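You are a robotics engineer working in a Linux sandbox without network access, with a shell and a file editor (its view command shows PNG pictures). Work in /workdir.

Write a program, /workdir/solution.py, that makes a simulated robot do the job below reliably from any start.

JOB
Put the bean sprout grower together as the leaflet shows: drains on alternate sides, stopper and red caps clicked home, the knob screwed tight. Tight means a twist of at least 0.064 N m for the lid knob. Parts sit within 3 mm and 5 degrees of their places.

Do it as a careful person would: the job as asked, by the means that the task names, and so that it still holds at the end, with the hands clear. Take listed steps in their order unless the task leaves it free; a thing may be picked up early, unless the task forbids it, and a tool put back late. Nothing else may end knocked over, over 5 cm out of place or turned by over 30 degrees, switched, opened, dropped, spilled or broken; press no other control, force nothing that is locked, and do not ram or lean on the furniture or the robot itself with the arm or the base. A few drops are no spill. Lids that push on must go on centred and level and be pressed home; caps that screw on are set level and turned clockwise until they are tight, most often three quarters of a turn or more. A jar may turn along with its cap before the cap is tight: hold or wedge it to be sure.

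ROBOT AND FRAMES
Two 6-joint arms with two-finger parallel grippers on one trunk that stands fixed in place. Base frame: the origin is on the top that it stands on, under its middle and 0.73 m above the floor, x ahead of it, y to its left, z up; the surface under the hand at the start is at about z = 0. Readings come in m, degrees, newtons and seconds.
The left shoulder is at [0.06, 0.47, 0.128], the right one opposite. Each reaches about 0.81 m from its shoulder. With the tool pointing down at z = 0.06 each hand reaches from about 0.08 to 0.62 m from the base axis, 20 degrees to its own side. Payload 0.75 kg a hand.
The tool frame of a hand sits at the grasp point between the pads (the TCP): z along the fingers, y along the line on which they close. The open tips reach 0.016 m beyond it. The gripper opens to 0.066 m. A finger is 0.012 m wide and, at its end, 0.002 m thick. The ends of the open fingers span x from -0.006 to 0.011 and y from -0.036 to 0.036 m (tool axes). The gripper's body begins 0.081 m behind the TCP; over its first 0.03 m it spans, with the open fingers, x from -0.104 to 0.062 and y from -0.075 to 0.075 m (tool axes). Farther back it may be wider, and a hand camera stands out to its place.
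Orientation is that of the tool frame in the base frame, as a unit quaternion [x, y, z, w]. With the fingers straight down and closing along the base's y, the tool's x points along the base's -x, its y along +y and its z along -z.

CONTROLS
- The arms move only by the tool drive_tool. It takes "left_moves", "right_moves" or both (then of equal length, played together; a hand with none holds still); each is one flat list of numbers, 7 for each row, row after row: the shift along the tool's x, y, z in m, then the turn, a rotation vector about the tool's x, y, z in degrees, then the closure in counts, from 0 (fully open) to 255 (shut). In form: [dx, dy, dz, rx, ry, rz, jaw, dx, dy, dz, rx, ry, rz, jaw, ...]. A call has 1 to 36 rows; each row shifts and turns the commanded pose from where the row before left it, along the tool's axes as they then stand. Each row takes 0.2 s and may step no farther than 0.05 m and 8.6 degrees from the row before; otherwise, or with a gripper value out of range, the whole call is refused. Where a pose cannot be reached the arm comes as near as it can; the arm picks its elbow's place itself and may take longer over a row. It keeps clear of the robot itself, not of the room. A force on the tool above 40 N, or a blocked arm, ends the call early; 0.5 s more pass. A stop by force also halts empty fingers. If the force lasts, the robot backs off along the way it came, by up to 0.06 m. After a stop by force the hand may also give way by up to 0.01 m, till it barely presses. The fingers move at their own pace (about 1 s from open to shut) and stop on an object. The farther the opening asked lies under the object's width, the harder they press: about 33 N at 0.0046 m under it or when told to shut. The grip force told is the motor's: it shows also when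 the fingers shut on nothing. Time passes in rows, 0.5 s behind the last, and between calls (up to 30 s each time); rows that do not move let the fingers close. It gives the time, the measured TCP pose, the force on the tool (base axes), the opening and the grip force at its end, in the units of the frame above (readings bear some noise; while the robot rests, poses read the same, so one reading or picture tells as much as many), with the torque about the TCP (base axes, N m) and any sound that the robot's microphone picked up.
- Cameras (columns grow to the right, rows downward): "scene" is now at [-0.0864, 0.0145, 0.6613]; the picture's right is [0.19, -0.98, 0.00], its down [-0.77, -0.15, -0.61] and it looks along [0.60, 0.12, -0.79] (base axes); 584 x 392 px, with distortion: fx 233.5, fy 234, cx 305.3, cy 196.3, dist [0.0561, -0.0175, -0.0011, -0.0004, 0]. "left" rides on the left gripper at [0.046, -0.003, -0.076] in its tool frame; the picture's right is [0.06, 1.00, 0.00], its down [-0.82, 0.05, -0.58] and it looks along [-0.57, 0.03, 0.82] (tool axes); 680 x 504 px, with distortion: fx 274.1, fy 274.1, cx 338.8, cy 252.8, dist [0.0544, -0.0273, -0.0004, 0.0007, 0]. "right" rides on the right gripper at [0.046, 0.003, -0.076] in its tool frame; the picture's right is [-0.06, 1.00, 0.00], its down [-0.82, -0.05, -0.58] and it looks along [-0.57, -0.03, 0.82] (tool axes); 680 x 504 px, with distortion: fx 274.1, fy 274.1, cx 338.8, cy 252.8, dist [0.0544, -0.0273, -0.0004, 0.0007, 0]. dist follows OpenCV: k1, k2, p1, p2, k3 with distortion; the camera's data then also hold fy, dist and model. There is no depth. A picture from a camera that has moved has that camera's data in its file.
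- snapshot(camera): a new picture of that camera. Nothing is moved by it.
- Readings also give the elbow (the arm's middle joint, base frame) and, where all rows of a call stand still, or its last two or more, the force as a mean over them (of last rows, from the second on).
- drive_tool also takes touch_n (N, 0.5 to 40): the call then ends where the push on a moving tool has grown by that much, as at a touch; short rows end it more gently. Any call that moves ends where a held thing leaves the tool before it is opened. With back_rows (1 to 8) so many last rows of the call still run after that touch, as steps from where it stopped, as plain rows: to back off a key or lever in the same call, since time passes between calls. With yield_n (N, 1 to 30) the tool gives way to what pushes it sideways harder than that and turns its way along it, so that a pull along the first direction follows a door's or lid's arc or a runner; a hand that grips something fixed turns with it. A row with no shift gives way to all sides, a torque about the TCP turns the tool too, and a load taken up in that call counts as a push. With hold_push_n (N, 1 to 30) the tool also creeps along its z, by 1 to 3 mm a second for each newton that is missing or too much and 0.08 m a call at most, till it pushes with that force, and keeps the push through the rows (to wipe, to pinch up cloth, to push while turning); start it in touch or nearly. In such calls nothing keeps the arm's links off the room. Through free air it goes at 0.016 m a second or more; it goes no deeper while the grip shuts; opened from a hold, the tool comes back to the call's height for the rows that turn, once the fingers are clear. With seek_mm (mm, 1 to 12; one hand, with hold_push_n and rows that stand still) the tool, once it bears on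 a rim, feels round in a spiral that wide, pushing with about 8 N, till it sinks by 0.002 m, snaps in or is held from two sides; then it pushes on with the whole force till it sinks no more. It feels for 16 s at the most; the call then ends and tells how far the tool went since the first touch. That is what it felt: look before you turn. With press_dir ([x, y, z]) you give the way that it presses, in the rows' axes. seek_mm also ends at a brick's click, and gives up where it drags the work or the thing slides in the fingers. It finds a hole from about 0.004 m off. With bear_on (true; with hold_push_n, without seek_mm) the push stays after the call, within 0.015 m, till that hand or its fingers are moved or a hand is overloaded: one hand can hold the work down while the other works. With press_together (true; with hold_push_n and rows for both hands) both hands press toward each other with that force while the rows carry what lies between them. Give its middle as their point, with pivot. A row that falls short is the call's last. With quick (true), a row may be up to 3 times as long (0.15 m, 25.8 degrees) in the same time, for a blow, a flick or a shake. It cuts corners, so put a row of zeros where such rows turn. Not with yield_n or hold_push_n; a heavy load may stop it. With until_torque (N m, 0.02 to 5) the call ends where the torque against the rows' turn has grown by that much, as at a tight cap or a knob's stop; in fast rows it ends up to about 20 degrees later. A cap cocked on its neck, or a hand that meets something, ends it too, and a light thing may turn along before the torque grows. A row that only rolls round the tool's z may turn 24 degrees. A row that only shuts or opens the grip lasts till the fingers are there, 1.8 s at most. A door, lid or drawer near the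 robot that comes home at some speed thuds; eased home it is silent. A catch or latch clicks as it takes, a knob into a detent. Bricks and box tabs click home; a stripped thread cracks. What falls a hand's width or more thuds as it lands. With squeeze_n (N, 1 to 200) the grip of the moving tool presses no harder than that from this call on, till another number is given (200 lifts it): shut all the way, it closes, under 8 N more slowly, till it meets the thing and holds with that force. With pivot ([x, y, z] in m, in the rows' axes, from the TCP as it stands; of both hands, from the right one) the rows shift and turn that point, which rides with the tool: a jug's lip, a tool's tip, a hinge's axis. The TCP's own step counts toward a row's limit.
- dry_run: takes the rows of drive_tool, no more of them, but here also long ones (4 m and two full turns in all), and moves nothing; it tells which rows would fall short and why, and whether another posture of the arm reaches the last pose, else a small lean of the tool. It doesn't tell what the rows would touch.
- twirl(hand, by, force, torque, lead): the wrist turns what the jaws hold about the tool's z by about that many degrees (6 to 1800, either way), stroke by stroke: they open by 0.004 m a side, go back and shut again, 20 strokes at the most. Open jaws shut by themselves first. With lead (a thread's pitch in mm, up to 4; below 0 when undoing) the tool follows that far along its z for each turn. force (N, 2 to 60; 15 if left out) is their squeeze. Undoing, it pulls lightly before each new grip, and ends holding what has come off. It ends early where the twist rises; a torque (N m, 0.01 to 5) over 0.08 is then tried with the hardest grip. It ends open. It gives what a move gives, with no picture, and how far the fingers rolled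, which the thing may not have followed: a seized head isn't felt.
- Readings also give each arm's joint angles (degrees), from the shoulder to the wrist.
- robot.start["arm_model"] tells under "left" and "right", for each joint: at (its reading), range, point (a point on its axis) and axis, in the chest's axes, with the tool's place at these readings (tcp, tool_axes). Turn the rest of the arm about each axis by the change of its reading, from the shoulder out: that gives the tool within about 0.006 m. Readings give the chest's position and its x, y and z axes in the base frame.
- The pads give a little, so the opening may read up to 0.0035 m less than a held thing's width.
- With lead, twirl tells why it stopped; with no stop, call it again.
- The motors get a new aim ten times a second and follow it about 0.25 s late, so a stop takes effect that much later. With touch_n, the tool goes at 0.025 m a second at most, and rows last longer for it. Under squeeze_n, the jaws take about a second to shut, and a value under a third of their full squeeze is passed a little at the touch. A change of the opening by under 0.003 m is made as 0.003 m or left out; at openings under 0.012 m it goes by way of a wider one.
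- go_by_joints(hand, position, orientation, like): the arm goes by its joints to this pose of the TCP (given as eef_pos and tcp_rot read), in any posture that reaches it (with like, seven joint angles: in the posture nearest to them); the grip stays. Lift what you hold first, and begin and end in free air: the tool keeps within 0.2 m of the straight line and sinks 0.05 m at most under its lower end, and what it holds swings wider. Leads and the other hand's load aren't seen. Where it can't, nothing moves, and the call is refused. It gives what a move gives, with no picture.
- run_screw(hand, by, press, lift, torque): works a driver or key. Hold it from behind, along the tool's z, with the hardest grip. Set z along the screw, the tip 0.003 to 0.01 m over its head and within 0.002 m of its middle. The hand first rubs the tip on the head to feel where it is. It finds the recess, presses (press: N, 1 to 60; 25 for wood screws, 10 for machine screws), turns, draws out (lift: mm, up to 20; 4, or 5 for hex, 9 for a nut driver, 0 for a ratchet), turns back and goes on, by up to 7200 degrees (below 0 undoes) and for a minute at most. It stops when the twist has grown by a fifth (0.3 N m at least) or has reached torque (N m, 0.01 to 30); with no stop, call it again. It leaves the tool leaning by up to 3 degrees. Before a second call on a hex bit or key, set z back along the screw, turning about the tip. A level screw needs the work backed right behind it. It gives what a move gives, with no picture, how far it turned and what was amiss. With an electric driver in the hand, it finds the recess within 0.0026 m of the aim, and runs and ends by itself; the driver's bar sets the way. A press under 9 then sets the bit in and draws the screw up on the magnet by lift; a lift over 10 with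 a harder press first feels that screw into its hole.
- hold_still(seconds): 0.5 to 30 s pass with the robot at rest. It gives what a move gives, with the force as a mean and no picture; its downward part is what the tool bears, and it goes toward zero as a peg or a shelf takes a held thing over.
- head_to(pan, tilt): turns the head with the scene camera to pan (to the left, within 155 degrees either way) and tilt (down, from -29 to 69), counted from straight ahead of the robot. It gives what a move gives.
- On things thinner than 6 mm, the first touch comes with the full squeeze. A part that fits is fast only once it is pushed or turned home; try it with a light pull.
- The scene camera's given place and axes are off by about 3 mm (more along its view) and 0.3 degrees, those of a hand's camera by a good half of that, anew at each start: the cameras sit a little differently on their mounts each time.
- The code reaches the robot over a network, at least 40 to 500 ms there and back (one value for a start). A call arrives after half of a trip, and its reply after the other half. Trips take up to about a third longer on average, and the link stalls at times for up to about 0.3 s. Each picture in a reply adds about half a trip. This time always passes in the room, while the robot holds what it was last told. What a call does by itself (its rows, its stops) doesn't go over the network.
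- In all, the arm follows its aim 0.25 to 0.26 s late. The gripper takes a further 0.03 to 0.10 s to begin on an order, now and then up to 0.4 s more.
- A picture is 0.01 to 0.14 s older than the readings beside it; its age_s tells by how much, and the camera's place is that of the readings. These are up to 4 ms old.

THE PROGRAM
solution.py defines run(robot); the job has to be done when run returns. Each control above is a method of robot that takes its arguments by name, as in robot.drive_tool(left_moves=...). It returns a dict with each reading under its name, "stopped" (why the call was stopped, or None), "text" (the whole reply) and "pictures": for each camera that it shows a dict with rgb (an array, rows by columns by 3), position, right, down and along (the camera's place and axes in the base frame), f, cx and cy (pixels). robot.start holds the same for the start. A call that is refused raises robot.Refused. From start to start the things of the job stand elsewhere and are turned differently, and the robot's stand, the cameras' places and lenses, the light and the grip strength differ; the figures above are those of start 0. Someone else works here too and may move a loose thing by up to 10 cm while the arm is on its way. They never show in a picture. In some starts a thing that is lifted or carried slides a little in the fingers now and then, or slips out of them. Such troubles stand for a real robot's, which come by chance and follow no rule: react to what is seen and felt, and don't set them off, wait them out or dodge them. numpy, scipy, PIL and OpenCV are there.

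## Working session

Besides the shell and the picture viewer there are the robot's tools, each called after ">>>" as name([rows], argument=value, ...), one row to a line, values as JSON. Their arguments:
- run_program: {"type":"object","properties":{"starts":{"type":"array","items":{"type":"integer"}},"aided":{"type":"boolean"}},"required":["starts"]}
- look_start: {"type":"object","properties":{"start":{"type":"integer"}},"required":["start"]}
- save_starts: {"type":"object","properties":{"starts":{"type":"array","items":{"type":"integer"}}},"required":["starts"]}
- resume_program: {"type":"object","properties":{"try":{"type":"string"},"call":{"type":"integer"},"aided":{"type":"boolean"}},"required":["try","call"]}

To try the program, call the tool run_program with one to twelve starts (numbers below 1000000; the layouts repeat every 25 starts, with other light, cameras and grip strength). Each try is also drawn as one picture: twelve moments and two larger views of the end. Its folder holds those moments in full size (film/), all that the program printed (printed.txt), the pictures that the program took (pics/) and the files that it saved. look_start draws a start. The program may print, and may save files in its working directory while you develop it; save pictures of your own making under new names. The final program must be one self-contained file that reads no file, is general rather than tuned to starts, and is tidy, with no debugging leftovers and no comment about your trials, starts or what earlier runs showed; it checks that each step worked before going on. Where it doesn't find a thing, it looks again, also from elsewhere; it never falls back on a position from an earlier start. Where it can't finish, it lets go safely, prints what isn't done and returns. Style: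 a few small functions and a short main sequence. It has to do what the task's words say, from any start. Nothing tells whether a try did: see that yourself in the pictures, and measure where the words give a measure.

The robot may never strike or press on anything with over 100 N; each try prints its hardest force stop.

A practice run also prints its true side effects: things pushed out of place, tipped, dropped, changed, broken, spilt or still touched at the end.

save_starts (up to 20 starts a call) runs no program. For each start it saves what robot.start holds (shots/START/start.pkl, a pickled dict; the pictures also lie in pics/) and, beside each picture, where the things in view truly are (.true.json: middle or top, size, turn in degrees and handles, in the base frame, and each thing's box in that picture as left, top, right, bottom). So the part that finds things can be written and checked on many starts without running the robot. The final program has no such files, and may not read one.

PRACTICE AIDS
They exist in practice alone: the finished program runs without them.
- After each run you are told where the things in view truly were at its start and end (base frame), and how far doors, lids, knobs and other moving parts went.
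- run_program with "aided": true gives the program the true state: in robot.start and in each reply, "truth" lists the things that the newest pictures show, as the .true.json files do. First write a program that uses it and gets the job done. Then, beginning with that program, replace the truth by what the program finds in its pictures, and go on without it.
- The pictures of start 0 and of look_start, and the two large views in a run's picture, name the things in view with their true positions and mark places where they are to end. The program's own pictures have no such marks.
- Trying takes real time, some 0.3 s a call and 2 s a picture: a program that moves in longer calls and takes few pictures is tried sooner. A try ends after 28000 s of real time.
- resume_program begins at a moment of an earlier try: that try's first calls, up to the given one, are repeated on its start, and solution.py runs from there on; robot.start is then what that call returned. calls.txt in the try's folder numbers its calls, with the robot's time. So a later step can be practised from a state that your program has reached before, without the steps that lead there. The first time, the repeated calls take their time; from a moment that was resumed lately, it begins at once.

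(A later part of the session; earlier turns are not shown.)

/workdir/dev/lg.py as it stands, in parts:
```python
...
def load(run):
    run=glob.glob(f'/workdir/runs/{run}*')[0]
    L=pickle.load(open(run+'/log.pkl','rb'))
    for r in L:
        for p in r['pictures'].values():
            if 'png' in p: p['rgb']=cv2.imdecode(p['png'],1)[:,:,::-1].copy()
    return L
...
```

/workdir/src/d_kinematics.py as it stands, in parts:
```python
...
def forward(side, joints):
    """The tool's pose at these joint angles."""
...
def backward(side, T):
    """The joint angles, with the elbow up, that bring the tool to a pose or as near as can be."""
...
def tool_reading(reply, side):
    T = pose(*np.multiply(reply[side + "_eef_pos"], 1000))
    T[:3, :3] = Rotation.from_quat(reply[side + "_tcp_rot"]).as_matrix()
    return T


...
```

```bash
cd /workdir/dev; cat > knob.py <<'E'
import sys,pickle,glob,numpy as np
np.set_printoptions(precision=1,suppress=True,linewidth=200)
for d in sorted(sum((glob.glob(f'/workdir/runs/{a}') for a in sys.argv[2:]),[])):
    L=pickle.load(open(d+'/log.pkl','rb'))
    idx=[i for i,r in enumerate(L) if 'until_torque' in r.get('kw',{})]
    if not idx: continue
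    side='left' if 'left_moves' in L[idx[0]]['kw'] else 'right'
    print(d.split('/')[-1],side)
    rng=range(idx[0]-10,min(idx[-1]+4,len(L))) if sys.argv[1]=='v' else idx
    for i in rng:
        r=L[i]
        if side+'_eef_pos' not in r: continue
        tt=lambda n:[(*(np.array(t['centre'])*1e3).round().astype(int).tolist(),round(t['yaw']),round(t['tilt'])) for t in r.get('truth',[]) if n in t['name']]
        print('  ',r['n'],'T' if i in idx else ' ',np.array(r[side+'_eef_pos'])*1e3,np.array(r[side+'_joint angles']),np.array(r[side+'_contact_force']),'tz %.2f'%r[side+'_ft_torque'][2],'w %.1f'%(r[side+'_grip_width']*1e3),'lid',*tt('grower lid'),'knob',*tt('knob'),(r['stopped'] or '')[:12])
E
python3 knob.py v 034_start341
```

```text
034_start341 right
   408   [205.9 -25.5 262. ] [  73.3   15.6    0.    63.3   -3.3   90.9 -153.4] [-1.4 -2.7  0. ] tz 0.01 w 27.2 lid (202, -16, 219, -88, 0) knob (202, -18, 254, -16, 1) 
   409   [205.8 -23.4 250.7] [  73.3   16.8    0.    63.7   -3.3   90.7 -153.3] [0.6 1.9 4.9] tz 0.01 w 27.2 lid (202, -16, 219, -89, 0) knob (202, -15, 242, -16, 1) 
   410   [205.9 -24.1 249.6] [  73.4   15.2    0.    66.4   -3.5   88.  -153.3] [ 3.4 12.8  9.3] tz -0.01 w 27.2 lid (202, -16, 219, -89, 0) knob (202, -16, 241, -16, 0) 
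   411   [205.9 -24.1 249.6] [  73.4   15.2    0.    66.4   -3.5   87.9 -153.3] [ 0.5  0.1 -1.3] tz 0.03 w 27.2 lid (202, -16, 219, -89, 0) knob (202, -16, 241, -16, 0) 
   412   [205.9 -24.1 249.8] [  73.4   15.2    0.    66.4   -3.5   88.  -153.3] [-1.3 -3.2 -4. ] tz 0.03 w 39.2 lid (202, -16, 219, -89, 0) knob (202, -16, 241, -16, 0) 
   413   [207.6 -22.  253.3] [  71.2   26.7    0.    47.1    1.3  107.4 -145.1] [ -4.9 -13.5  -7.3] tz 0.01 w 39.2 lid (202, -16, 219, -89, 0) knob (202, -16, 241, -16, 0) 
   414   [207.7 -22.  253.5] [  71.2   26.7    0.    47.1    1.3  107.4 -144.7] [ 4.1 14.6  6.4] tz -0.03 w 39.2 lid (202, -16, 219, -89, 0) knob (202, -16, 241, -16, 0) 
   415   [206.2 -23.  252.2] [  71.2   26.6    0.    47.5    1.6  107.5 -144.9] [ 4.2 10.9  3.9] tz -0.04 w 39.2 lid (202, -16, 219, -89, 0) knob (202, -16, 241, -16, 0) 
   416   [205.9 -23.  252.3] [  71.3   26.6    0.    47.5    1.6  107.5 -145.1] [ 3.8 10.   4.3] tz -0.02 w 28.6 lid (202, -15, 219, -89, 0) knob (202, -15, 241, -16, 0) 
   417   [205.5 -23.2 252. ] [  71.3   25.8    0.    48.8    1.6  106.5 -145.1] [ 5.1 15.5  9.3] tz 0.01 w 28.6 lid (202, -16, 219, -89, 0) knob (202, -16, 241, -16, 0) 
   418 T [204.8 -24.3 251.5] [ 71.3  25.5   0.   49.4   1.6 106.3 142.8] [-2.2 -5.   0.2] tz 0.00 w 28.4 lid (201, -17, 220, -90, 0) knob (201, -17, 241, 56, 0) 
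   419   [204.9 -24.3 251.6] [ 71.3  25.5   0.   49.4   1.6 106.3 142.8] [-2.1 -6.6 -0.5] tz 0.04 w 28.4 lid (201, -17, 220, -90, 0) knob (201, -17, 241, 55, 0) 
   420   [205.1 -24.4 251.7] [ 71.4  25.5   0.   49.4   1.5 106.3 142.8] [-0.6 -3.3 -2.9] tz 0.03 w 38.4 lid (202, -17, 219, -89, 0) knob (202, -17, 240, 56, 0) 
   421   [206.5 -21.7 253.8] [  71.2   26.8    0.    46.9    1.7  107.7 -144.8] [-1.1 -4.3 -0.9] tz 0.00 w 38.4 lid (202, -17, 219, -89, 0) knob (202, -17, 240, 56, 0) 
   422   [206.6 -21.6 253.8] [  71.2   26.8    0.    46.9    1.7  107.7 -144.8] [-2.  -2.9 -1.2] tz 0.02 w 38.4 lid (202, -17, 219, -89, 0) knob (202, -17, 240, 56, 0) 
   423   [207.  -25.1 252.9] [  71.2   26.1    0.    48.2    1.3  107.3 -144.8] [ 4.9 12.5  5.8] tz 0.02 w 38.4 lid (202, -17, 219, -89, 0) knob (202, -17, 240, 56, 0) 
   424   [206.2 -21.5 253.5] [  71.3   26.8    0.    46.9    1.6  107.6 -145.3] [ -4.9 -13.2  -8.1] tz -0.02 w 38.4 lid (202, -17, 219, -89, 0) knob (202, -17, 240, 56, 0) 
   425   [204.3 -24.1 252.5] [  71.4   26.2    0.    48.1    1.6  107.5 -144.7] [ 5.6 16.6  7.2] tz 0.02 w 38.4 lid (202, -17, 219, -89, 0) knob (202, -17, 240, 56, 0) 
   426   [204.1 -24.4 252.4] [  71.4   26.1    0.    48.3    1.6  107.3 -144.7] [ 5.2 16.   6.5] tz 0.02 w 28.4 lid (202, -16, 219, -89, 0) knob (202, -16, 240, 56, 0) 
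   427   [204.  -24.5 252.3] [  71.4   25.5    0.    49.3    1.6  106.4 -144.7] [ 4.6 15.2  9.9] tz 0.03 w 28.4 lid (201, -16, 219, -89, 0) knob (201, -16, 240, 56, 0) 
   428 T [204.8 -26.5 252.2] [ 71.2  25.3   0.   49.6   1.6 106.6 143.1] [2.  4.9 2.6] tz 0.01 w 28.4 lid (200, -17, 220, -90, 0) knob (200, -17, 240, 128, 0) 
   429   [204.8 -26.5 252.2] [ 71.2  25.3   0.   49.6   1.6 106.6 143.2] [ 0.4 -0.1  0.2] tz -0.02 w 28.4 lid (200, -17, 220, -90, 0) knob (200, -17, 240, 128, 0) 
   430   [205.  -26.5 252.4] [ 71.2  25.3   0.   49.6   1.6 106.6 143.2] [-1.7 -4.2 -4.6] tz 0.02 w 39.2 lid (200, -17, 219, -90, 0) knob (200, -17, 239, 128, 0) 
   431   [205.9 -22.9 253.1] [  71.2   26.5    0.    47.4    1.7  107.5 -144.9] [ -3.6 -10.   -5.1] tz 0.00 w 39.2 lid (200, -17, 219, -90, 0) knob (200, -17, 239, 128, 0) 
   432   [206.1 -22.9 253.2] [  71.3   26.5    0.    47.4    1.6  107.5 -145.1] [ -3.1 -11.9  -5.8] tz 0.01 w 39.2 lid (200, -17, 219, -90, 0) knob (200, -17, 239, 128, 0) 
   433   [206.5 -22.8 253.2] [  71.2   26.6    0.    47.4    1.5  107.5 -145.1] [ -3.5 -10.    0.3] tz 0.03 w 28.6 lid (200, -17, 219, -90, 0) knob (200, -17, 239, 128, 0) 
   434   [206.6 -22.6 253. ] [  71.2   26.     0.    48.2    1.5  106.6 -145.1] [ 2.8  9.8 14.7] tz 0.02 w 28.6 lid (200, -17, 219, -90, 0) knob (200, -17, 239, 128, 0) 
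   435 T [207.9 -23.2 252.6] [  71.1   25.6    0.    49.1    1.4  106.  -109.5] [-1.2 -6.2  4.5] tz 0.01 w 28.4 lid (200, -16, 219, -90, 0) knob (200, -16, 239, 91, 0) 
   436 T [204.6 -22.1 251.4] [ 71.4  25.9   0.   48.9   1.7 106.1 138.4] [0.5 5.  8.3] tz 0.02 w 28.4 lid (202, -18, 219, -90, 0) knob (202, -18, 238, -156, 0) 
   437   [204.6 -22.1 251.4] [ 71.4  25.8   0.   48.9   1.7 106.1 138.5] [0.9 3.8 0.9] tz 0.02 w 28.4 lid (202, -18, 219, -90, 0) knob (202, -18, 238, -156, 0) 
   438   [204.9 -20.8 249.1] [ 71.4  25.8   0.   49.4   1.7 105.4 138.5] [ 4.4 12.4  6.4] tz -0.03 w 39.2 lid (202, -18, 219, -90, 0) knob (202, -18, 238, -156, 0) 
   439   [207.3 -23.1 252.1] [  71.1   26.7    0.    47.4    1.6  107.6 -145.2] [ -3.7 -11.4  -8.1] tz 0.04 w 39.2 lid (202, -18, 219, -90, 0) knob (202, -18, 238, -156, 0) 
   440   [207.4 -23.  252.3] [  71.1   26.7    0.    47.4    1.6  107.6 -145.4] [ -4.2 -11.3  -6.4] tz -0.02 w 39.2 lid (202, -18, 219, -90, 0) knob (202, -18, 238, -156, 0) 
   441   [206.8 -22.3 252.4] [  71.2   26.6    0.    47.4    1.6  107.5 -145.2] [ 1.   3.4 -2.6] tz -0.01 w 39.2 lid (202, -18, 219, -90, 0) knob (202, -18, 238, -156, 0) 
   442   [206.6 -22.4 252.7] [  71.2   26.6    0.    47.4    1.6  107.5 -145.2] [ 4.4 11.9  4.7] tz -0.03 w 39.2 lid (202, -18, 219, -90, 0) knob (202, -18, 238, -156, 0) 
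   443   [206.5 -22.7 253.1] [  71.2   26.5    0.    47.5    1.6  107.5 -145.1] [ 4.7 16.7  7. ] tz 0.03 w 28.4 lid (201, -17, 219, -89, 0) knob (201, -17, 238, -156, 0) 
   444   [206.3 -23.5 252.9] [  71.2   25.7    0.    48.8    1.6  106.4 -145.1] [ 4.7 13.7 10.4] tz 0.02 w 28.4 lid (200, -17, 219, -89, 0) knob (200, -17, 238, -156, 0) 
   445 T [205.8 -25.1 252.7] [  71.2   25.4    0.    49.4    1.7  106.2 -109.4] [ 5.6 12.5 10. ] tz 0.07 w 28.4 lid (200, -17, 219, -90, 0) knob (200, -17, 238, 168, 0) 
   446 T [202.8 -25.4 253. ] [ 71.4  25.3   0.   49.5   1.8 106.6  80.1] [-1.1 -4.9 -4. ] tz -0.05 w 28.4 lid (201, -18, 220, -90, 0) knob (201, -18, 238, -17, 0) stopped in r
   447   [203.2 -24.7 252.5] [ 71.4  25.    0.   50.1   1.9 105.7  80. ] [ 4.4 14.1  8.9] tz 0.01 w 28.4 lid (202, -17, 219, -90, 0) knob (202, -17, 238, -17, 1) 
   448   [203.3 -24.7 252.6] [ 71.4  25.    0.   50.1   1.8 105.7  80. ] [-1.8 -3.8 -2.9] tz 0.02 w 39.6 lid (202, -17, 219, -90, 0) knob (202, -17, 238, -17, 0) 
   449   [207.  -21.5 255. ] [  71.1   26.1    0.    47.8    1.8  106.6 -145.1] [-0.1 -3.9 -2. ] tz 0.04 w 39.6 lid (202, -17, 219, -90, 0) knob (202, -17, 238, -17, 0) 
   450   [206.6 -21.4 255. ] [  71.1   26.1    0.    47.8    1.8  106.6 -145.2] [-2.1 -8.8 -3.4] tz 0.01 w 39.6 lid (202, -17, 219, -90, 0) knob (202, -17, 238, -17, 0) 
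   451   [206.2 -21.1 253.5] [  71.3   26.3    0.    47.7    1.6  106.8 -145.1] [ -2.3 -10.3  -5.3] tz 0.06 w 39.6 lid (202, -17, 219, -90, 0) knob (202, -17, 238, -17, 0) 
   452   [205.9 -22.2 253.9] [  71.3   26.3    0.    47.6    1.6  107.1 -145.1] [-1.8 -6.3 -3.5] tz 0.01 w 39.6 lid (202, -17, 219, -90, 0) knob (202, -17, 238, -17, 0) 
   453   [206.  -23.1 253.4] [  71.3   26.5    0.    47.5    1.6  107.5 -145.1] [ -4.7 -12.1  -0.8] tz -0.04 w 28.4 lid (201, -16, 219, -91, 0) knob (201, -16, 238, -18, 0) 
   454   [206.  -23.1 253.2] [  71.3   26.1    0.    48.1    1.6  107.  -145.1] [ 3.9  7.6 14.7] tz 0.06 w 28.4 lid (201, -16, 219, -91, 0) knob (201, -16, 238, -18, 0) 
   455 T [206.2 -23.3 253.1] [  71.2   25.9    0.    48.5    1.6  106.6 -144.8] [-2.8 -7.2 -4.9] tz -0.02 w 28.4 lid (201, -17, 219, -90, 0) knob (201, -17, 238, -18, 0) stopped in r
   456   [206.2 -23.5 253.3] [  71.2   25.9    0.    48.5    1.5  106.7 -144.8] [ 2.7 10.6  3.6] tz 0.02 w 28.4 lid (201, -17, 219, -90, 0) knob (201, -17, 238, -17, 0) 
   457   [206.4 -23.5 253.4] [  71.2   25.9    0.    48.5    1.5  106.7 -144.8] [-0.6 -4.1 -3.1] tz 0.04 w 40.4 lid (201, -17, 219, -90, 0) knob (201, -17, 238, -17, 0) 
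   458   [205.9 -24.2 302.3] [  71.3   31.1    0.    29.3    1.5  119.  -144.7] [ -3.6 -14.5 -10.1] tz 0.00 w 40.4 lid (201, -17, 219, -90, 0) knob (201, -17, 238, -17, 0) 
```

```bash
cd /workdir/dev; awk 'NR>1 && $1>=395{printf "%s:%.1f%s ", $1,$2-t,($4=="drive_tool"?"":"(" $4 ")")} {t=$2}' ../runs/033_start336/calls.txt; echo; echo; awk 'NR>1 && $1>=430{printf "%s:%.1f%s ", $1,$2-t,($4=="drive_tool"?"":"(" $4 ")")} {t=$2}' ../runs/033_start341/calls.txt; echo; ls ../runs/033_start336/film ../runs/033_start341/film | tr '\n' ' '; python3 knob.py s '031_*' '032_*' '034_*' | cut -c1-160 | awk '{print}' | grep -v "219, " | head -120
```

```text
395:0.1(snapshot) 396:1.1 397:0.9 398:1.0 399:0.0(snapshot) 400:1.7 401:0.1(snapshot) 402:1.1 403:1.5 404:0.1(snapshot) 405:4.5 406:6.4 407:0.0(snapshot) 408:1.1 409:1.4 410:1.1 411:1.0 412:1.0 413:0.9 414:1.0 415:1.1 416:1.4 417:4.3 418:0.0(snapshot) 419:2.2 420:0.0(snapshot) 421:1.1 422:1.0 423:1.0 424:0.9 425:1.0 426:1.5 427:1.2 428:0.8 429:0.9 430:4.4 431:0.9 432:1.0 433:0.9 434:1.0 435:1.0 436:8.0 437:0.9 438:1.8 439:7.7 440:0.8 441:0.9 442:1.0 443:1.0 444:0.9 445:1.0 446:6.9 447:0.7 448:1.0 449:4.3 450:1.0 451:0.9 452:1.0 453:1.0 454:0.9 455:4.6 456:6.9 457:0.8 458:1.0 459:7.7 460:0.8 461:0.9 462:1.0 463:1.0 464:0.9 465:1.0 466:4.1 467:6.8 468:0.8 469:0.9 470:7.8 471:0.7 472:1.0 473:0.9 474:1.0 475:0.9 476:1.0 477:4.4 478:7.5 479:0.8 480:0.9 481:7.8 482:0.7 483:1.0 484:1.0 485:0.9 486:1.2 487:0.9 488:4.2 489:6.8 490:0.7 491:1.2 492:7.8 493:0.8 494:1.0 495:0.9 496:1.0 497:1.4 498:0.9 499:4.2 500:6.7 501:0.8 502:1.4 503:7.8 504:0.8 505:0.9 506:1.0 507:1.0 508:1.1 509:1.0 510:4.1 511:6.9 512:0.7 513:1.4 514:7.9 515:0.7 516:1.0 517:0.9 518:1.0 519:1.3 520:1.0 521:4.2 522:6.7 523:1.0 524:1.5 525:4.8 

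430:1.6 431:5.3 432:0.2(snapshot) 433:2.4 434:0.2(snapshot) 435:1.3 436:1.2 437:1.1 438:1.2 439:1.1 440:2.5 441:1.6 442:1.1 443:2.4 444:1.5 445:1.1 446:2.7 447:1.4 448:0.9 449:2.0 450:1.5 451:1.2 452:1.1 453:1.1 454:1.2 455:1.1 456:7.9 457:1.0 458:1.6 459:8.1 460:1.0 461:1.1 462:1.1 463:1.2 464:1.1 465:1.1 466:8.0 467:1.1 468:2.0 469:7.9 470:1.0 471:1.1 472:1.1 473:1.2 474:1.1 475:1.1 476:4.4 477:6.9 478:1.0 479:1.9 480:8.0 481:0.9 482:1.1 483:1.2 484:1.1 485:4.4 486:5.9 487:0.9 488:2.0 489:6.5 490:1.2 491:1.1 492:1.1 493:1.2 494:1.1 495:1.5 496:1.0 497:1.9 498:1.8 499:5.4 
../runs/033_start336/film: 00_0s.png 01_31s.png 02_63s.png 03_103s.png 04_148s.png 05_217s.png 06_281s.png 07_386s.png 08_532s.png 09_689s.png 10_772s.png 11_877s.png  ../runs/033_start341/film: 00_0s.png 01_34s.png 02_76s.png 03_98s.png 04_142s.png 05_206s.png 06_295s.png 07_415s.png 08_570s.png 09_667s.png 10_789s.png 11_885s.png 031_start307 right
   418 T [208.4 -38.4 241.2] [ 70.6  20.7   0.   59.1   1.1 100.4 142.6] [2.2 3.7 6.9] tz 0.04 w 27.0 lid (208, -42, 220, -90, 0) knob (208, -41, 240, 126, 1) 
   426 T [208.1 -39.7 240.6] [ 70.7  20.6   0.   59.4   0.7 100.4 138.4] [-2.5 -5.1  0.3] tz 0.02 w 25.7 lid (210, -46, 220, -89, 1) knob (210, -46, 239, -159, 
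   443 T [214.3 -41.9 242.4] [ 70.   20.7   0.   58.8   0.5 101.  -88.6] [-0.3 -3.6  0.2] tz -0.10 w 27.3 lid (208, -40, 220, -90, 1) knob (208, -39, 239, -35, 
031_start310 right
   434 T [205.7 -38.3 245.8] [ 70.4  20.9   0.   57.8   2.2 101.6 138.3] [0.7 2.6 0.7] tz 0.05 w 29.0 lid (206, -34, 220, -105, 1) knob (206, -35, 239, 159, 1) 
031_start312 right
   392 T [204.  -17.2 254.6] [ 72.2  25.5   0.   48.9   0.3 104.6 142.6] [-4.  -8.4 -0.9] tz 0.00 w 27.9 lid (204, -19, 222, -89, 2) knob (205, -20, 243, 24, 2)
   402 T [204.8 -17.4 259.9] [ 72.2  25.6   0.   47.7   0.1 105.4 142.4] [-2.8 -9.2 -7. ] tz 0.01 w 28.5 lid (204, -17, 224, -91, 2) knob (204, -17, 244, 143, 2
   424 T [203.6 -17.  248.1] [ 72.4  25.7   0.   49.8   0.  104.2 138.1] [-1.4 -3.5  0.2] tz 0.11 w 28.1 lid (203, -19, 221, -92, 1) knob (204, -19, 239, -53, 1
031_start313 right
   410 T [207.2 -29.1 252. ] [ 70.9  24.8   0.   50.4   1.5 106.3 142.9] [1.9 5.  2.9] tz 0.00 w 27.4 lid (203, -17, 220, -90, 1) knob (203, -18, 241, 43, 1) 
   419 T [207.2 -29.3 251.2] [ 70.9  24.8   0.   50.7   1.4 106.1 142.7] [0.4 1.  0. ] tz 0.00 w 28.4 lid (203, -18, 220, -90, 1) knob (203, -19, 240, 117, 1) 
   428 T [207.4 -29.2 251.6] [ 70.9  25.    0.   50.2   1.4 106.5 138.4] [1.5 3.7 1.6] tz 0.01 w 28.4 lid (203, -17, 221, -91, 1) knob (203, -17, 240, -166, 1) 
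   439 T [206.8 -28.8 252.3] [ 70.9  24.6   0.   50.8   1.6 105.9  77.2] [-0.4 -2.1  0.5] tz 0.03 w 28.4 lid (203, -18, 220, -90, 0) knob (203, -19, 238, -28, 0
031_start314 right
   398 T [201.2 -11.  248.8] [ 71.8  25.2   0.   50.5   2.6 102.1 138.3] [-2.2 -5.9 -0.9] tz -0.03 w 27.3 lid (208, -15, 221, -89, 1) knob (208, -16, 241, -131,
031_start315 right
   398 T [215.1 -23.1 245.9] [ 71.5  27.    0.   48.1  -1.6 106.7 142.2] [-1.2 -3.3 -0.5] tz 0.03 w 28.9 lid (209, -19, 220, -88, 0) knob (209, -19, 240, 68, 0)
   418 T [215.3 -23.5 248.8] [ 71.5  27.    0.   47.5  -1.6 107.1  89.8] [-0.6 -1.2  0.7] tz -0.01 w 28.3 lid (209, -19, 222, -89, 1) knob (209, -20, 240, -89, 
031_start316 right
   432 T [202.4 -26.6 252.4] [ 71.6  24.7   0.   50.6   1.5 105.8 142.4] [0.7 5.3 3.4] tz 0.01 w 27.5 lid (200, -22, 220, -91, 1) knob (200, -22, 242, 52, 1) 
   442 T [203.  -27.3 252.9] [ 71.4  24.7   0.   50.5   1.7 106.1 142.7] [2.3 3.6 2.4] tz 0.03 w 28.3 lid (199, -20, 220, -91, 0) knob (199, -20, 240, 128, 1) 
   453 T [201.1 -26.3 253.5] [ 71.7  24.7   0.   50.3   1.6 106.  138.7] [-2.1 -4.8  0.1] tz 0.02 w 28.6 lid (198, -21, 220, -91, 1) knob (198, -22, 240, -153, 
031_start317 right
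   452 T [203.7 -23.4 247.6] [  72.7   26.     0.    49.3   -1.2  106.5 -109.4] [-1.1 -2.5 -0.1] tz 0.03 w 28.4 lid (198, -18, 220, -89, 0) knob (198, -18, 240,
   453 T [203.  -23.9 248.5] [ 72.7  26.    0.   49.1  -1.1 106.7 138.5] [-0.6 -3.3  0.8] tz 0.01 w 28.4 lid (197, -18, 221, -90, 0) knob (197, -18, 241, 101, 0
   463 T [203.7 -23.1 249.7] [  72.8   25.9    0.    49.1   -1.5  106.4 -109.5] [2.9 6.7 4. ] tz 0.02 w 28.2 lid (197, -17, 223, -90, 1) knob (197, -17, 242, 65
   464 T [202.7 -22.8 249. ] [ 72.8  25.9   0.   49.3  -1.3 106.3  83.7] [-0.6 -2.  -3.1] tz -0.05 w 28.4 lid (198, -17, 223, -90, 2) knob (198, -17, 241, -124,
031_start318 right
   579 T [ 223.7 -132.7  247. ] [ 64.9   2.1   0.   83.9  -1.4  92.5 143.1] [-0.5 -1.   0.7] tz 0.00 w 27.3 lid (223, -137, 220, -90, 1) knob (223, -137, 240, 3
031_start319 right
031_start320 right
   439 T [206.8 -33.3 256.5] [ 69.6  21.6   0.   54.7   4.2 102.7 142.9] [2.3 5.5 3.9] tz 0.00 w 28.7 lid (208, -25, 222, -92, 1) knob (207, -26, 244, 12, 1) 
   449 T [207.  -32.4 249.5] [ 69.7  22.2   0.   55.3   4.2 102.4 142.5] [1.9 5.6 3.3] tz 0.07 w 26.8 lid (208, -26, 221, -92, 1) knob (208, -26, 241, 85, 1) 
   459 T [206.6 -32.3 250.6] [ 69.8  22.1   0.   55.2   4.  102.4 138.7] [-0.3  2.9  0.7] tz 0.01 w 27.4 lid (208, -27, 221, -91, 1) knob (208, -27, 240, 171, 1
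   469 T [211.8 -34.  251. ] [  69.1   21.9    0.    55.4    3.9  102.2 -109.6] [1.8 2.9 0.2] tz 0.02 w 27.6 lid (207, -26, 220, -91, 1) knob (207, -26, 239, 13
   470 T [203.4 -31.7 251.6] [ 70.1  21.9   0.   55.3   4.3 102.4  85.3] [-2.5 -3.3  0.3] tz -0.09 w 27.1 lid (209, -25, 221, -91, 1) knob (209, -26, 240, -57, 
   479 T [208.4 -33.4 256.5] [  69.6   21.7    0.    54.5    3.8  102.8 -142.5] [-0.9 -2.8  0.3] tz 0.04 w 29.0 lid (208, -25, 220, -93, 1) knob (208, -25, 238,
031_start321 right
   413 T [204.1  -0.4 246.6] [ 73.9  27.3   0.   47.4  -2.5 102.1 142.8] [2.3 8.2 4. ] tz 0.03 w 27.2 lid (211, -14, 222, -88, 1) knob (211, -14, 243, 3, 1) 
   434 T [204.8  -2.9 249. ] [ 73.8  26.6   0.   48.2  -2.5 101.8 138.3] [ -2.8 -11.1  -6.2] tz 0.04 w 28.9 lid (211, -15, 222, -88, 1) knob (211, -15, 242, 167
032_start317 right
   409 T [209.1 -20.7 247.8] [ 71.9  27.2   0.   47.4  -0.5 107.1 142.5] [-1.8 -5.8 -0.2] tz 0.03 w 28.4 lid (202, -14, 221, -89, 1) knob (203, -14, 242, 10, 1)
   419 T [208.1 -19.4 248.1] [ 72.1  27.2   0.   47.4  -0.9 106.8 143. ] [0.1 1.7 1.9] tz -0.01 w 28.3 lid (203, -14, 220, -89, 1) knob (203, -15, 240, 82, 1) 
   440 T [209.8 -20.1 246.9] [ 72.   27.2   0.   47.5  -1.  106.8  79.8] [-0.4 -2.9 -3.3] tz 0.00 w 28.7 lid (203, -14, 221, -89, 1) knob (203, -14, 239, -62, 1
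032_start318 right
   469 T [211.6  -9.  252.4] [ 72.3  27.6   0.   45.8  -1.3 104.9 142.4] [2.5 3.2 1.7] tz -0.02 w 28.5 lid (212, -12, 223, -92, 2) knob (212, -12, 243, 141, 2) 
   488 T [213.7  -8.9 250.4] [  72.3   28.     0.    45.5   -1.8  105.1 -109.4] [-1.9 -6.8  0.2] tz 0.01 w 28.8 lid (212, -12, 221, -91, 0) knob (212, -12, 240,
   489 T [211.1  -8.7 250.7] [ 72.5  27.9   0.   45.6  -1.5 105.1  89.2] [0.6 0.  0.9] tz -0.04 w 28.5 lid (213, -12, 222, -91, 1) knob (212, -12, 240, -6, 1) s
032_start322 right
   426 T [206.9  -5.9 252.9] [ 72.6  26.9   0.   46.9  -0.5 103.3 142.1] [1.1 6.8 2.3] tz -0.02 w 28.1 lid (214, -12, 221, -88, 1) knob (214, -13, 242, 1, 1) 
   434 T [206.4  -6.2 252.1] [ 72.7  27.1   0.   46.7  -0.4 103.7 142.3] [3.1 9.8 4.4] tz -0.01 w 28.5 lid (214, -13, 221, -88, 1) knob (213, -13, 241, 75, 1) 
   443 T [204.7  -6.7 254.7] [ 72.8  26.4   0.   47.3  -0.3 103.2 138.6] [-1.7 -5.3 -5.6] tz 0.01 w 28.7 lid (213, -14, 222, -87, 1) knob (213, -14, 241, 151, 1
   453 T [207.3  -8.  260.5] [  72.5   26.4    0.    46.2   -0.5  104.  -109.4] [ 0.1  2.6 -0.5] tz 0.10 w 28.3 lid (214, -14, 220, -87, 1) knob (214, -14, 239,
   454 T [205.3  -7.7 261.1] [ 72.6  26.3   0.   46.3  -0.2 104.   89.5] [-1.2 -3.3 -0.2] tz 0.02 w 28.3 lid (213, -14, 222, -88, 2) knob (213, -14, 240, -72, 2
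032_start323 right
   467 T [207.7 -13.6 261.4] [ 71.6  25.    0.   48.3   1.1 103.4  80.7] [-1.6 -3.6 -2.7] tz -0.02 w 28.5 lid (211, -16, 222, -92, 2) knob (211, -17, 241, -1, 2
032_start324 right
   413 T [198.5  -5.2 252.7] [ 72.9  25.6   0.   49.2   1.3 101.7 138.3] [-0.1 -0.6  0. ] tz 0.04 w 28.3 lid (208, -12, 220, -89, 1) knob (208, -12, 240, 145, 1
   421 T [199.1  -6.2 252.9] [  72.8   25.4    0.    49.3    1.2  101.7 -110. ] [ 0.  -0.1  0.1] tz 0.00 w 28.3 lid (207, -13, 220, -89, 0) knob (207, -13, 239,
   422 T [196.9  -5.3 252.4] [ 73.1  25.4   0.   49.5   1.3 101.6  87.8] [-1.2 -1.3 -0.1] tz 0.00 w 28.3 lid (206, -12, 220, -90, 1) knob (206, -12, 239, -85, 1
032_start325 right
   433 T [201.3 -15.7 251.8] [ 71.5  25.    0.   50.2   3.  103.4 142.3] [-0.5 -3.3  0.2] tz 0.00 w 28.3 lid (205, -19, 220, -89, 1) knob (206, -19, 241, 77, 1)
   443 T [201.8 -17.2 250.4] [ 71.4  24.6   0.   51.1   3.1 103.  138.3] [ 0.8  0.1 -0.6] tz 0.04 w 29.0 lid (205, -18, 220, -90, 0) knob (205, -18, 239, 164, 0
   453 T [199.  -16.3 250.5] [ 71.9  24.8   0.   50.8   2.6 103.2  91.4] [-0.6 -1.   0.1] tz 0.00 w 28.3 lid (206, -17, 220, -91, 1) knob (206, -18, 239, -71, 1
032_start326 right
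   426 T [203.3 -37.7 249.5] [ 70.1  20.    0.   58.5   3.8 100.6 142.5] [-0.1  2.4  0.1] tz 0.02 w 27.3 lid (206, -35, 220, -91, 0) knob (206, -35, 241, -11, 0
032_start327 right
   425 T [198.5 -15.2 250.4] [ 72.   25.9   0.   49.    2.6 104.8 142.8] [-1.9 -5.7 -0.3] tz 0.00 w 29.0 lid (201, -15, 220, -90, 0) knob (201, -15, 240, 158, 0
   435 T [200.4 -14.2 252.1] [  71.7   25.5    0.    49.4    2.8  103.8 -109.1] [2.4 4.2 2.2] tz 0.03 w 28.4 lid (200, -13, 220, -90, 0) knob (200, -13, 240, 12
   436 T [197.6 -14.3 253.2] [ 72.1  25.3   0.   49.5   2.8 103.8 138.9] [-3.1 -9.8 -1. ] tz -0.01 w 28.4 lid (202, -15, 222, -90, 2) knob (202, -16, 241, -124,
   445 T [196.1 -14.1 251.3] [ 72.3  25.6   0.   49.3   2.7 104.3  85.7] [-1.7 -1.5 -3.5] tz -0.03 w 28.3 lid (202, -14, 221, -88, 1) knob (203, -14, 240, 11, 1
032_start328 right
   494 T [205.6 -32.9 247.6] [ 70.4  20.    0.   58.9   2.8  98.9 142.9] [-0.2  0.4  0.7] tz 0.01 w 27.0 lid (212, -38, 220, -88, 0) knob (212, -38, 241, 84, 0)
032_start329 right
   432 T [209.6 -16.8 246.9] [ 73.   26.8   0.   48.3  -3.2 105.2 142.9] [-0.2 -3.7  0.6] tz 0.04 w 27.4 lid (207, -18, 220, -89, 0) knob (207, -18, 241, 3, 0) 
   442 T [210.9 -16.5 247.9] [ 72.7  26.5   0.   48.5  -2.7 104.7 142.3] [1.5 3.6 1.3] tz 0.04 w 27.2 lid (209, -21, 223, -89, 1) knob (209, -21, 243, 81, 1) 
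   451 T [210.3 -16.4 246.2] [ 72.9  26.6   0.   48.7  -3.1 104.7 138.5] [2.6 5.4 1.5] tz 0.03 w 28.8 lid (207, -18, 220, -90, 1) knob (207, -18, 240, 157, 1) 
032_start330 right
   413 T [190.9  -3.3 248.8] [ 73.7  29.4   0.   43.5   1.6 107.5 138.6] [1.1 4.1 1.6] tz 0.07 w 28.9 lid (189, 0, 220, -95, 1) knob (189, 0, 239, 157, 1) 
   423 T [189.8  -3.4 251.6] [ 73.7  29.4   0.   43.    1.8 107.8 106.7] [-0.8 -4.1 -3.5] tz 0.00 w 28.5 lid (189, 0, 222, -95, 1) knob (189, 0, 241, -68, 1) st
032_start331 right
   416 T [204.  -30.  246.3] [ 71.3  23.    0.   54.5   1.4 103.  142.3] [2.6 6.3 1.4] tz 0.03 w 27.4 lid (204, -26, 220, -93, 0) knob (204, -26, 240, 4, 0) 
   425 T [204.5 -31.4 247. ] [ 71.3  22.8   0.   54.7   1.2 103.1 138.6] [-0.6 -0.3  0.5] tz 0.03 w 28.6 lid (204, -27, 220, -93, 1) knob (204, -28, 240, 82, 1)
034_start336 right
   467 T [203.6 -11.5 250.6] [ 71.4  27.6   0.   46.2   3.1 106.1 142.7] [2.1 6.  2.6] tz 0.02 w 27.1 lid (204, -8, 223, -90, 1) knob (204, -8, 244, -7, 1) 
034_start341 right
   418 T [204.8 -24.3 251.5] [ 71.3  25.5   0.   49.4   1.6 106.3 142.8] [-2.2 -5.   0.2] tz 0.00 w 28.4 lid (201, -17, 220, -90, 0) knob (201, -17, 241, 56, 0)
   428 T [204.8 -26.5 252.2] [ 71.2  25.3   0.   49.6   1.6 106.6 143.1] [2.  4.9 2.6] tz 0.01 w 28.4 lid (200, -17, 220, -90, 0) knob (200, -17, 240, 128, 0) 
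   446 T [202.8 -25.4 253. ] [ 71.4  25.3   0.   49.5   1.8 106.6  80.1] [-1.1 -4.9 -4. ] tz -0.05 w 28.4 lid (201, -18, 220, -90, 0) knob (201, -18, 238, -17, 
034_start343 right
   425 T [206.7 -16.1 250.9] [ 72.7  25.1   0.   50.2  -1.4 103.1 142.8] [1.9 4.4 1.4] tz 0.01 w 28.4 lid (207, -20, 220, -89, 1) knob (207, -21, 242, -16, 1) 
   456 T [206.6 -15.3 250.3] [  72.7   25.3    0.    49.9   -1.4  103.2 -109.2] [2.7 7.6 4. ] tz 0.06 w 28.8 lid (207, -18, 220, -90, 1) knob (207, -18, 239, 94
   457 T [206.5 -15.9 252.5] [ 72.7  25.5   0.   49.3  -1.4 103.8  88.4] [-1.  -2.9 -2. ] tz 0.03 w 28.4 lid (206, -18, 223, -91, 1) knob (206, -19, 242, -92, 1
```

```bash
cd /workdir/dev; cat ../src/d_kinematics.py | head -90; cat > stiff.py <<'E'
from vis import *
import glob
def jac(side,q):
    T=forward(side,q); cols=[]
    for e in np.eye(6):
        U=forward(side,q+0.01*e); cols.append(np.r_[(U-T)[:3,3]/1000,Rotation.from_matrix(U[:3,:3]@T[:3,:3].T).as_rotvec()]/np.radians(0.01))
    return np.array(cols).T
for d in sorted(glob.glob('/workdir/runs/034_*')+glob.glob('/workdir/runs/032_start32[2-6]')):
    L=pickle.load(open(d+'/log.pkl','rb'))
    for side in('left','right'):
        X=[];Y=[]
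        for r in L:
            if r['call']=='drive_tool' and 'state' in r and not r['stopped'] and side+'_moves' in r['kw'] and r['state']['hands'][side][1] is None:
                q=backward(side,tool_reading(r,side)); c=r['state']['arms'][side][1]
                if len(r['kw'][side+'_moves'])>=36*7: continue
                X.append(c-q); Y.append(jac(side,q).T@np.r_[r[side+'_contact_force'],r[side+'_ft_torque']])
        X,Y=np.array(X),np.array(Y); out=[]
        for j in range(6):
            ok=abs(X[:,j])<4; k,b=np.polyfit(X[ok,j],-Y[ok,j],1); out.append('%.2f(%+.2f,sd%.2f,r%.1f)'%(k,b,(Y[ok,j]+k*X[ok,j]+b).std(),np.percentile(abs(Y[ok,j]),80)))
        print(d[-3:],side[0],len(X),*out)
E
python3 stiff.py
```

```text
# ---------------------------------------------------------------- kinematics and calibration

SHOULDERS = {"left": np.array([60, 470, 128.0]), "right": np.array([60, -470, 128.0])}
UPPER_ARM, FOREARM, HAND = np.array([60, 0, 300.0]), 300.0, 200.0
TOOL_AXES = np.array([[0, 0, 1.0], [0, 1, 0], [-1, 0, 0]])


def spin(axis, angle):
    c, s = np.cos(np.radians(angle)), np.sin(np.radians(angle))
    i, j = (axis + 1) % 3, (axis + 2) % 3
    R = np.eye(3)
    R[i, i], R[i, j], R[j, i], R[j, j] = c, -s, s, c
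    return R


def forward(side, joints):
    """The tool's pose at these joint angles."""
    R = spin(2, joints[0]) @ spin(1, joints[1])
    elbow = SHOULDERS[side] + R @ UPPER_ARM
    R = R @ spin(1, joints[2] - 90)
    wrist = elbow + FOREARM * R[:, 0]
    R = R @ spin(0, joints[3]) @ spin(1, joints[4]) @ spin(0, joints[5])
    T = np.eye(4)
    T[:3, :3], T[:3, 3] = R @ TOOL_AXES, wrist + HAND * R[:, 0]
    return T


def backward(side, T):
    """The joint angles, with the elbow up, that bring the tool to a pose or as near as can be."""
    w = T[:3, 3] - HAND * T[:3, 2] - SHOULDERS[side]
    upper, span, crook = norm(UPPER_ARM), norm(w), np.arctan2(UPPER_ARM[0], UPPER_ARM[2])
    lift = np.arccos(np.clip((upper ** 2 + span ** 2 - FOREARM ** 2) / (2 * upper * span), -1, 1))
    bend = np.arccos(np.clip((upper ** 2 + FOREARM ** 2 - span ** 2) / (2 * upper * FOREARM), -1, 1))
    waist, shoulder, elbow = np.degrees([np.arctan2(w[1], w[0]),
                                         np.arctan2(norm(w[:2]), w[2]) - lift - crook,
                                         np.pi - bend + crook])
    M = (spin(2, waist) @ spin(1, shoulder + elbow - 90)).T @ T[:3, :3] @ TOOL_AXES.T
    wrist = np.arctan2(M[1, 0], -M[2, 0]), np.arccos(np.clip(M[0, 0], -1, 1)), np.arctan2(M[0, 1], M[0, 2])
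    return np.r_[waist, shoulder, elbow, np.degrees(wrist)]


def tool_reading(reply, side):
    T = pose(*np.multiply(reply[side + "_eef_pos"], 1000))
    T[:3, :3] = Rotation.from_quat(reply[side + "_tcp_rot"]).as_matrix()
    return T


class Camera:
    """The scene camera, which truly sits a little off its given place."""
    doubt = np.array([4, 4, 6, 0.4, 0.4, 0.4])

    def __init__(self, robot, name):
        self.robot, self.name = robot, name
        self.gains = table_gains(robot.start["pictures"][name])
        self.errors = np.zeros(len(self.doubt))

    def true_place(self, given, errors):
        return given @ pose(*errors)

    def picture(self, shot=None):
        shot = shot or self.robot.snapshot(camera=self.name)["pictures"][self.name]
        return Picture(shot, self.true_place(camera_place(shot), self.errors), self.gains)


class HandCamera(Camera):
    """A hand's camera. Its errors are the arm's: of the joints, of the base and of the tool."""
    doubt = np.array([3, 3, 3, 3, 3, 3, 6, 6, 6, 2, 2, 2, 0.2, 0.2, 0.2])

    def __init__(self, robot, name):
        super().__init__(robot, name)
        self.mount = inv(tool_reading(robot.start, name)) @ camera_place(robot.start["pictures"][name])

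    def true_place(self, given, errors):
        joints = backward(self.name, given @ inv(self.mount)) + errors[:6]
        return pose(*errors[6:9]) @ forward(self.name, joints) @ pose(*errors[9:]) @ self.mount

    def true_tool(self, joints):
        """Where the fingers truly are when the joints read so."""
        return pose(*self.errors[6:9]) @ forward(self.name, joints + self.errors[:6])

    def joints_for(self, T):
        return backward(self.name, pose(*-self.errors[6:9]) @ T) - self.errors[:6]


class Part:
    """A part, its pose as last seen and the height of what it stands on."""

    def __init__(self, shape, T):
        self.shape, self.T, self.z = shape, T if shape is MESH else facing(T), 0.0
        self.home, self.drain_known, self.in_the_way, self.tried = self.T, False, False, []
322 l 78 0.53(-0.02,sd0.32,r0.3) 0.88(+0.46,sd1.30,r1.9) 1.75(-0.44,sd1.90,r2.8) 0.09(-0.04,sd0.17,r0.2) -0.15(-0.26,sd1.43,r1.9) -0.02(+0.00,sd0.03,r0.0)
322 r 106 0.27(-0.06,sd0.34,r0.4) 0.26(+0.24,sd1.37,r1.7) 1.23(-0.58,sd2.01,r3.2) 0.27(+0.01,sd0.13,r0.2) -0.58(-0.35,sd1.61,r2.4) -0.00(+0.00,sd0.03,r0.0)
323 l 79 0.05(+0.07,sd0.34,r0.3) 0.53(+0.36,sd1.09,r1.6) 1.42(-0.21,sd1.80,r2.6) 0.22(+0.02,sd0.15,r0.1) 0.25(+0.36,sd1.43,r1.9) -0.00(+0.00,sd0.03,r0.0)
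323 r 104 0.09(-0.02,sd0.25,r0.3) 0.31(+0.48,sd1.24,r1.3) 0.82(+0.17,sd1.90,r2.7) 0.20(+0.03,sd0.14,r0.2) 0.29(+0.43,sd1.45,r2.0) 0.01(-0.01,sd0.03,r0.0)
324 l 72 0.36(-0.02,sd0.34,r0.4) 0.96(+0.25,sd0.89,r1.5) 1.04(-0.46,sd1.62,r2.5) 0.00(-0.03,sd0.14,r0.2) 0.28(+0.02,sd1.12,r1.6) -0.02(+0.00,sd0.03,r0.0)
324 r 106 0.11(-0.05,sd0.26,r0.3) 0.41(+0.66,sd1.31,r1.6) 0.97(-0.03,sd1.86,r2.8) 0.11(+0.03,sd0.13,r0.2) -0.00(+0.24,sd1.35,r2.0) 0.01(-0.00,sd0.03,r0.0)
325 l 68 0.21(+0.02,sd0.29,r0.3) 0.55(+0.45,sd0.98,r1.5) 0.97(+0.10,sd1.67,r2.5) 0.27(-0.00,sd0.15,r0.2) 0.15(+0.31,sd1.30,r1.7) 0.01(+0.01,sd0.02,r0.0)
325 r 123 -0.01(-0.00,sd0.27,r0.3) 0.31(+0.52,sd1.38,r1.8) 1.01(-0.48,sd2.08,r3.3) 0.21(-0.00,sd0.13,r0.2) -0.14(+0.02,sd1.61,r2.4) -0.01(+0.00,sd0.03,r0.0)
326 l 65 -0.03(+0.07,sd0.40,r0.3) 0.54(+0.11,sd1.19,r1.6) 0.99(-0.34,sd2.10,r2.9) 0.01(-0.01,sd0.18,r0.2) 0.39(+0.42,sd1.48,r2.0) 0.00(-0.00,sd0.03,r0.0)
326 r 115 -0.10(+0.07,sd0.31,r0.4) 0.62(+0.68,sd1.30,r1.6) 1.16(-0.06,sd1.78,r2.6) 0.17(+0.03,sd0.13,r0.2) 0.30(+0.53,sd1.35,r1.7) 0.01(-0.00,sd0.03,r0.0)
336 l 65 0.09(+0.08,sd0.34,r0.3) 0.77(+0.16,sd0.90,r1.5) 1.17(+0.00,sd1.54,r2.3) 0.32(+0.00,sd0.16,r0.2) -0.14(-0.20,sd1.14,r1.7) 0.02(+0.01,sd0.03,r0.0)
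336 r 130 0.15(-0.03,sd0.33,r0.4) 0.51(+0.61,sd1.53,r1.6) 1.21(-0.29,sd1.90,r2.8) 0.19(-0.02,sd0.12,r0.2) -0.31(-0.42,sd1.41,r2.0) 0.00(-0.00,sd0.03,r0.0)
341 l 68 -0.12(+0.04,sd0.37,r0.4) 0.84(+0.22,sd1.11,r1.6) 0.78(-0.45,sd1.92,r2.6) 0.35(+0.02,sd0.13,r0.2) 0.51(+0.34,sd1.34,r1.8) 0.02(+0.01,sd0.03,r0.0)
341 r 120 0.29(-0.01,sd0.30,r0.4) 0.19(+0.29,sd1.41,r1.7) 2.16(-1.11,sd1.99,r3.3) 0.03(+0.01,sd0.13,r0.2) -0.29(-0.26,sd1.71,r2.4) 0.01(+0.00,sd0.03,r0.0)
343 l 79 0.08(+0.10,sd0.37,r0.3) 0.68(+0.36,sd1.00,r1.6) 1.03(-0.12,sd1.78,r2.6) 0.27(+0.00,sd0.12,r0.1) 0.08(-0.08,sd1.32,r1.8) 0.01(+0.00,sd0.03,r0.0)
343 r 114 0.19(+0.02,sd0.31,r0.4) 0.41(+0.45,sd1.33,r1.5) 0.67(-0.23,sd2.01,r2.8) 0.13(-0.01,sd0.12,r0.2) -0.09(-0.21,sd1.53,r2.0) 0.00(-0.00,sd0.03,r0.0)
```

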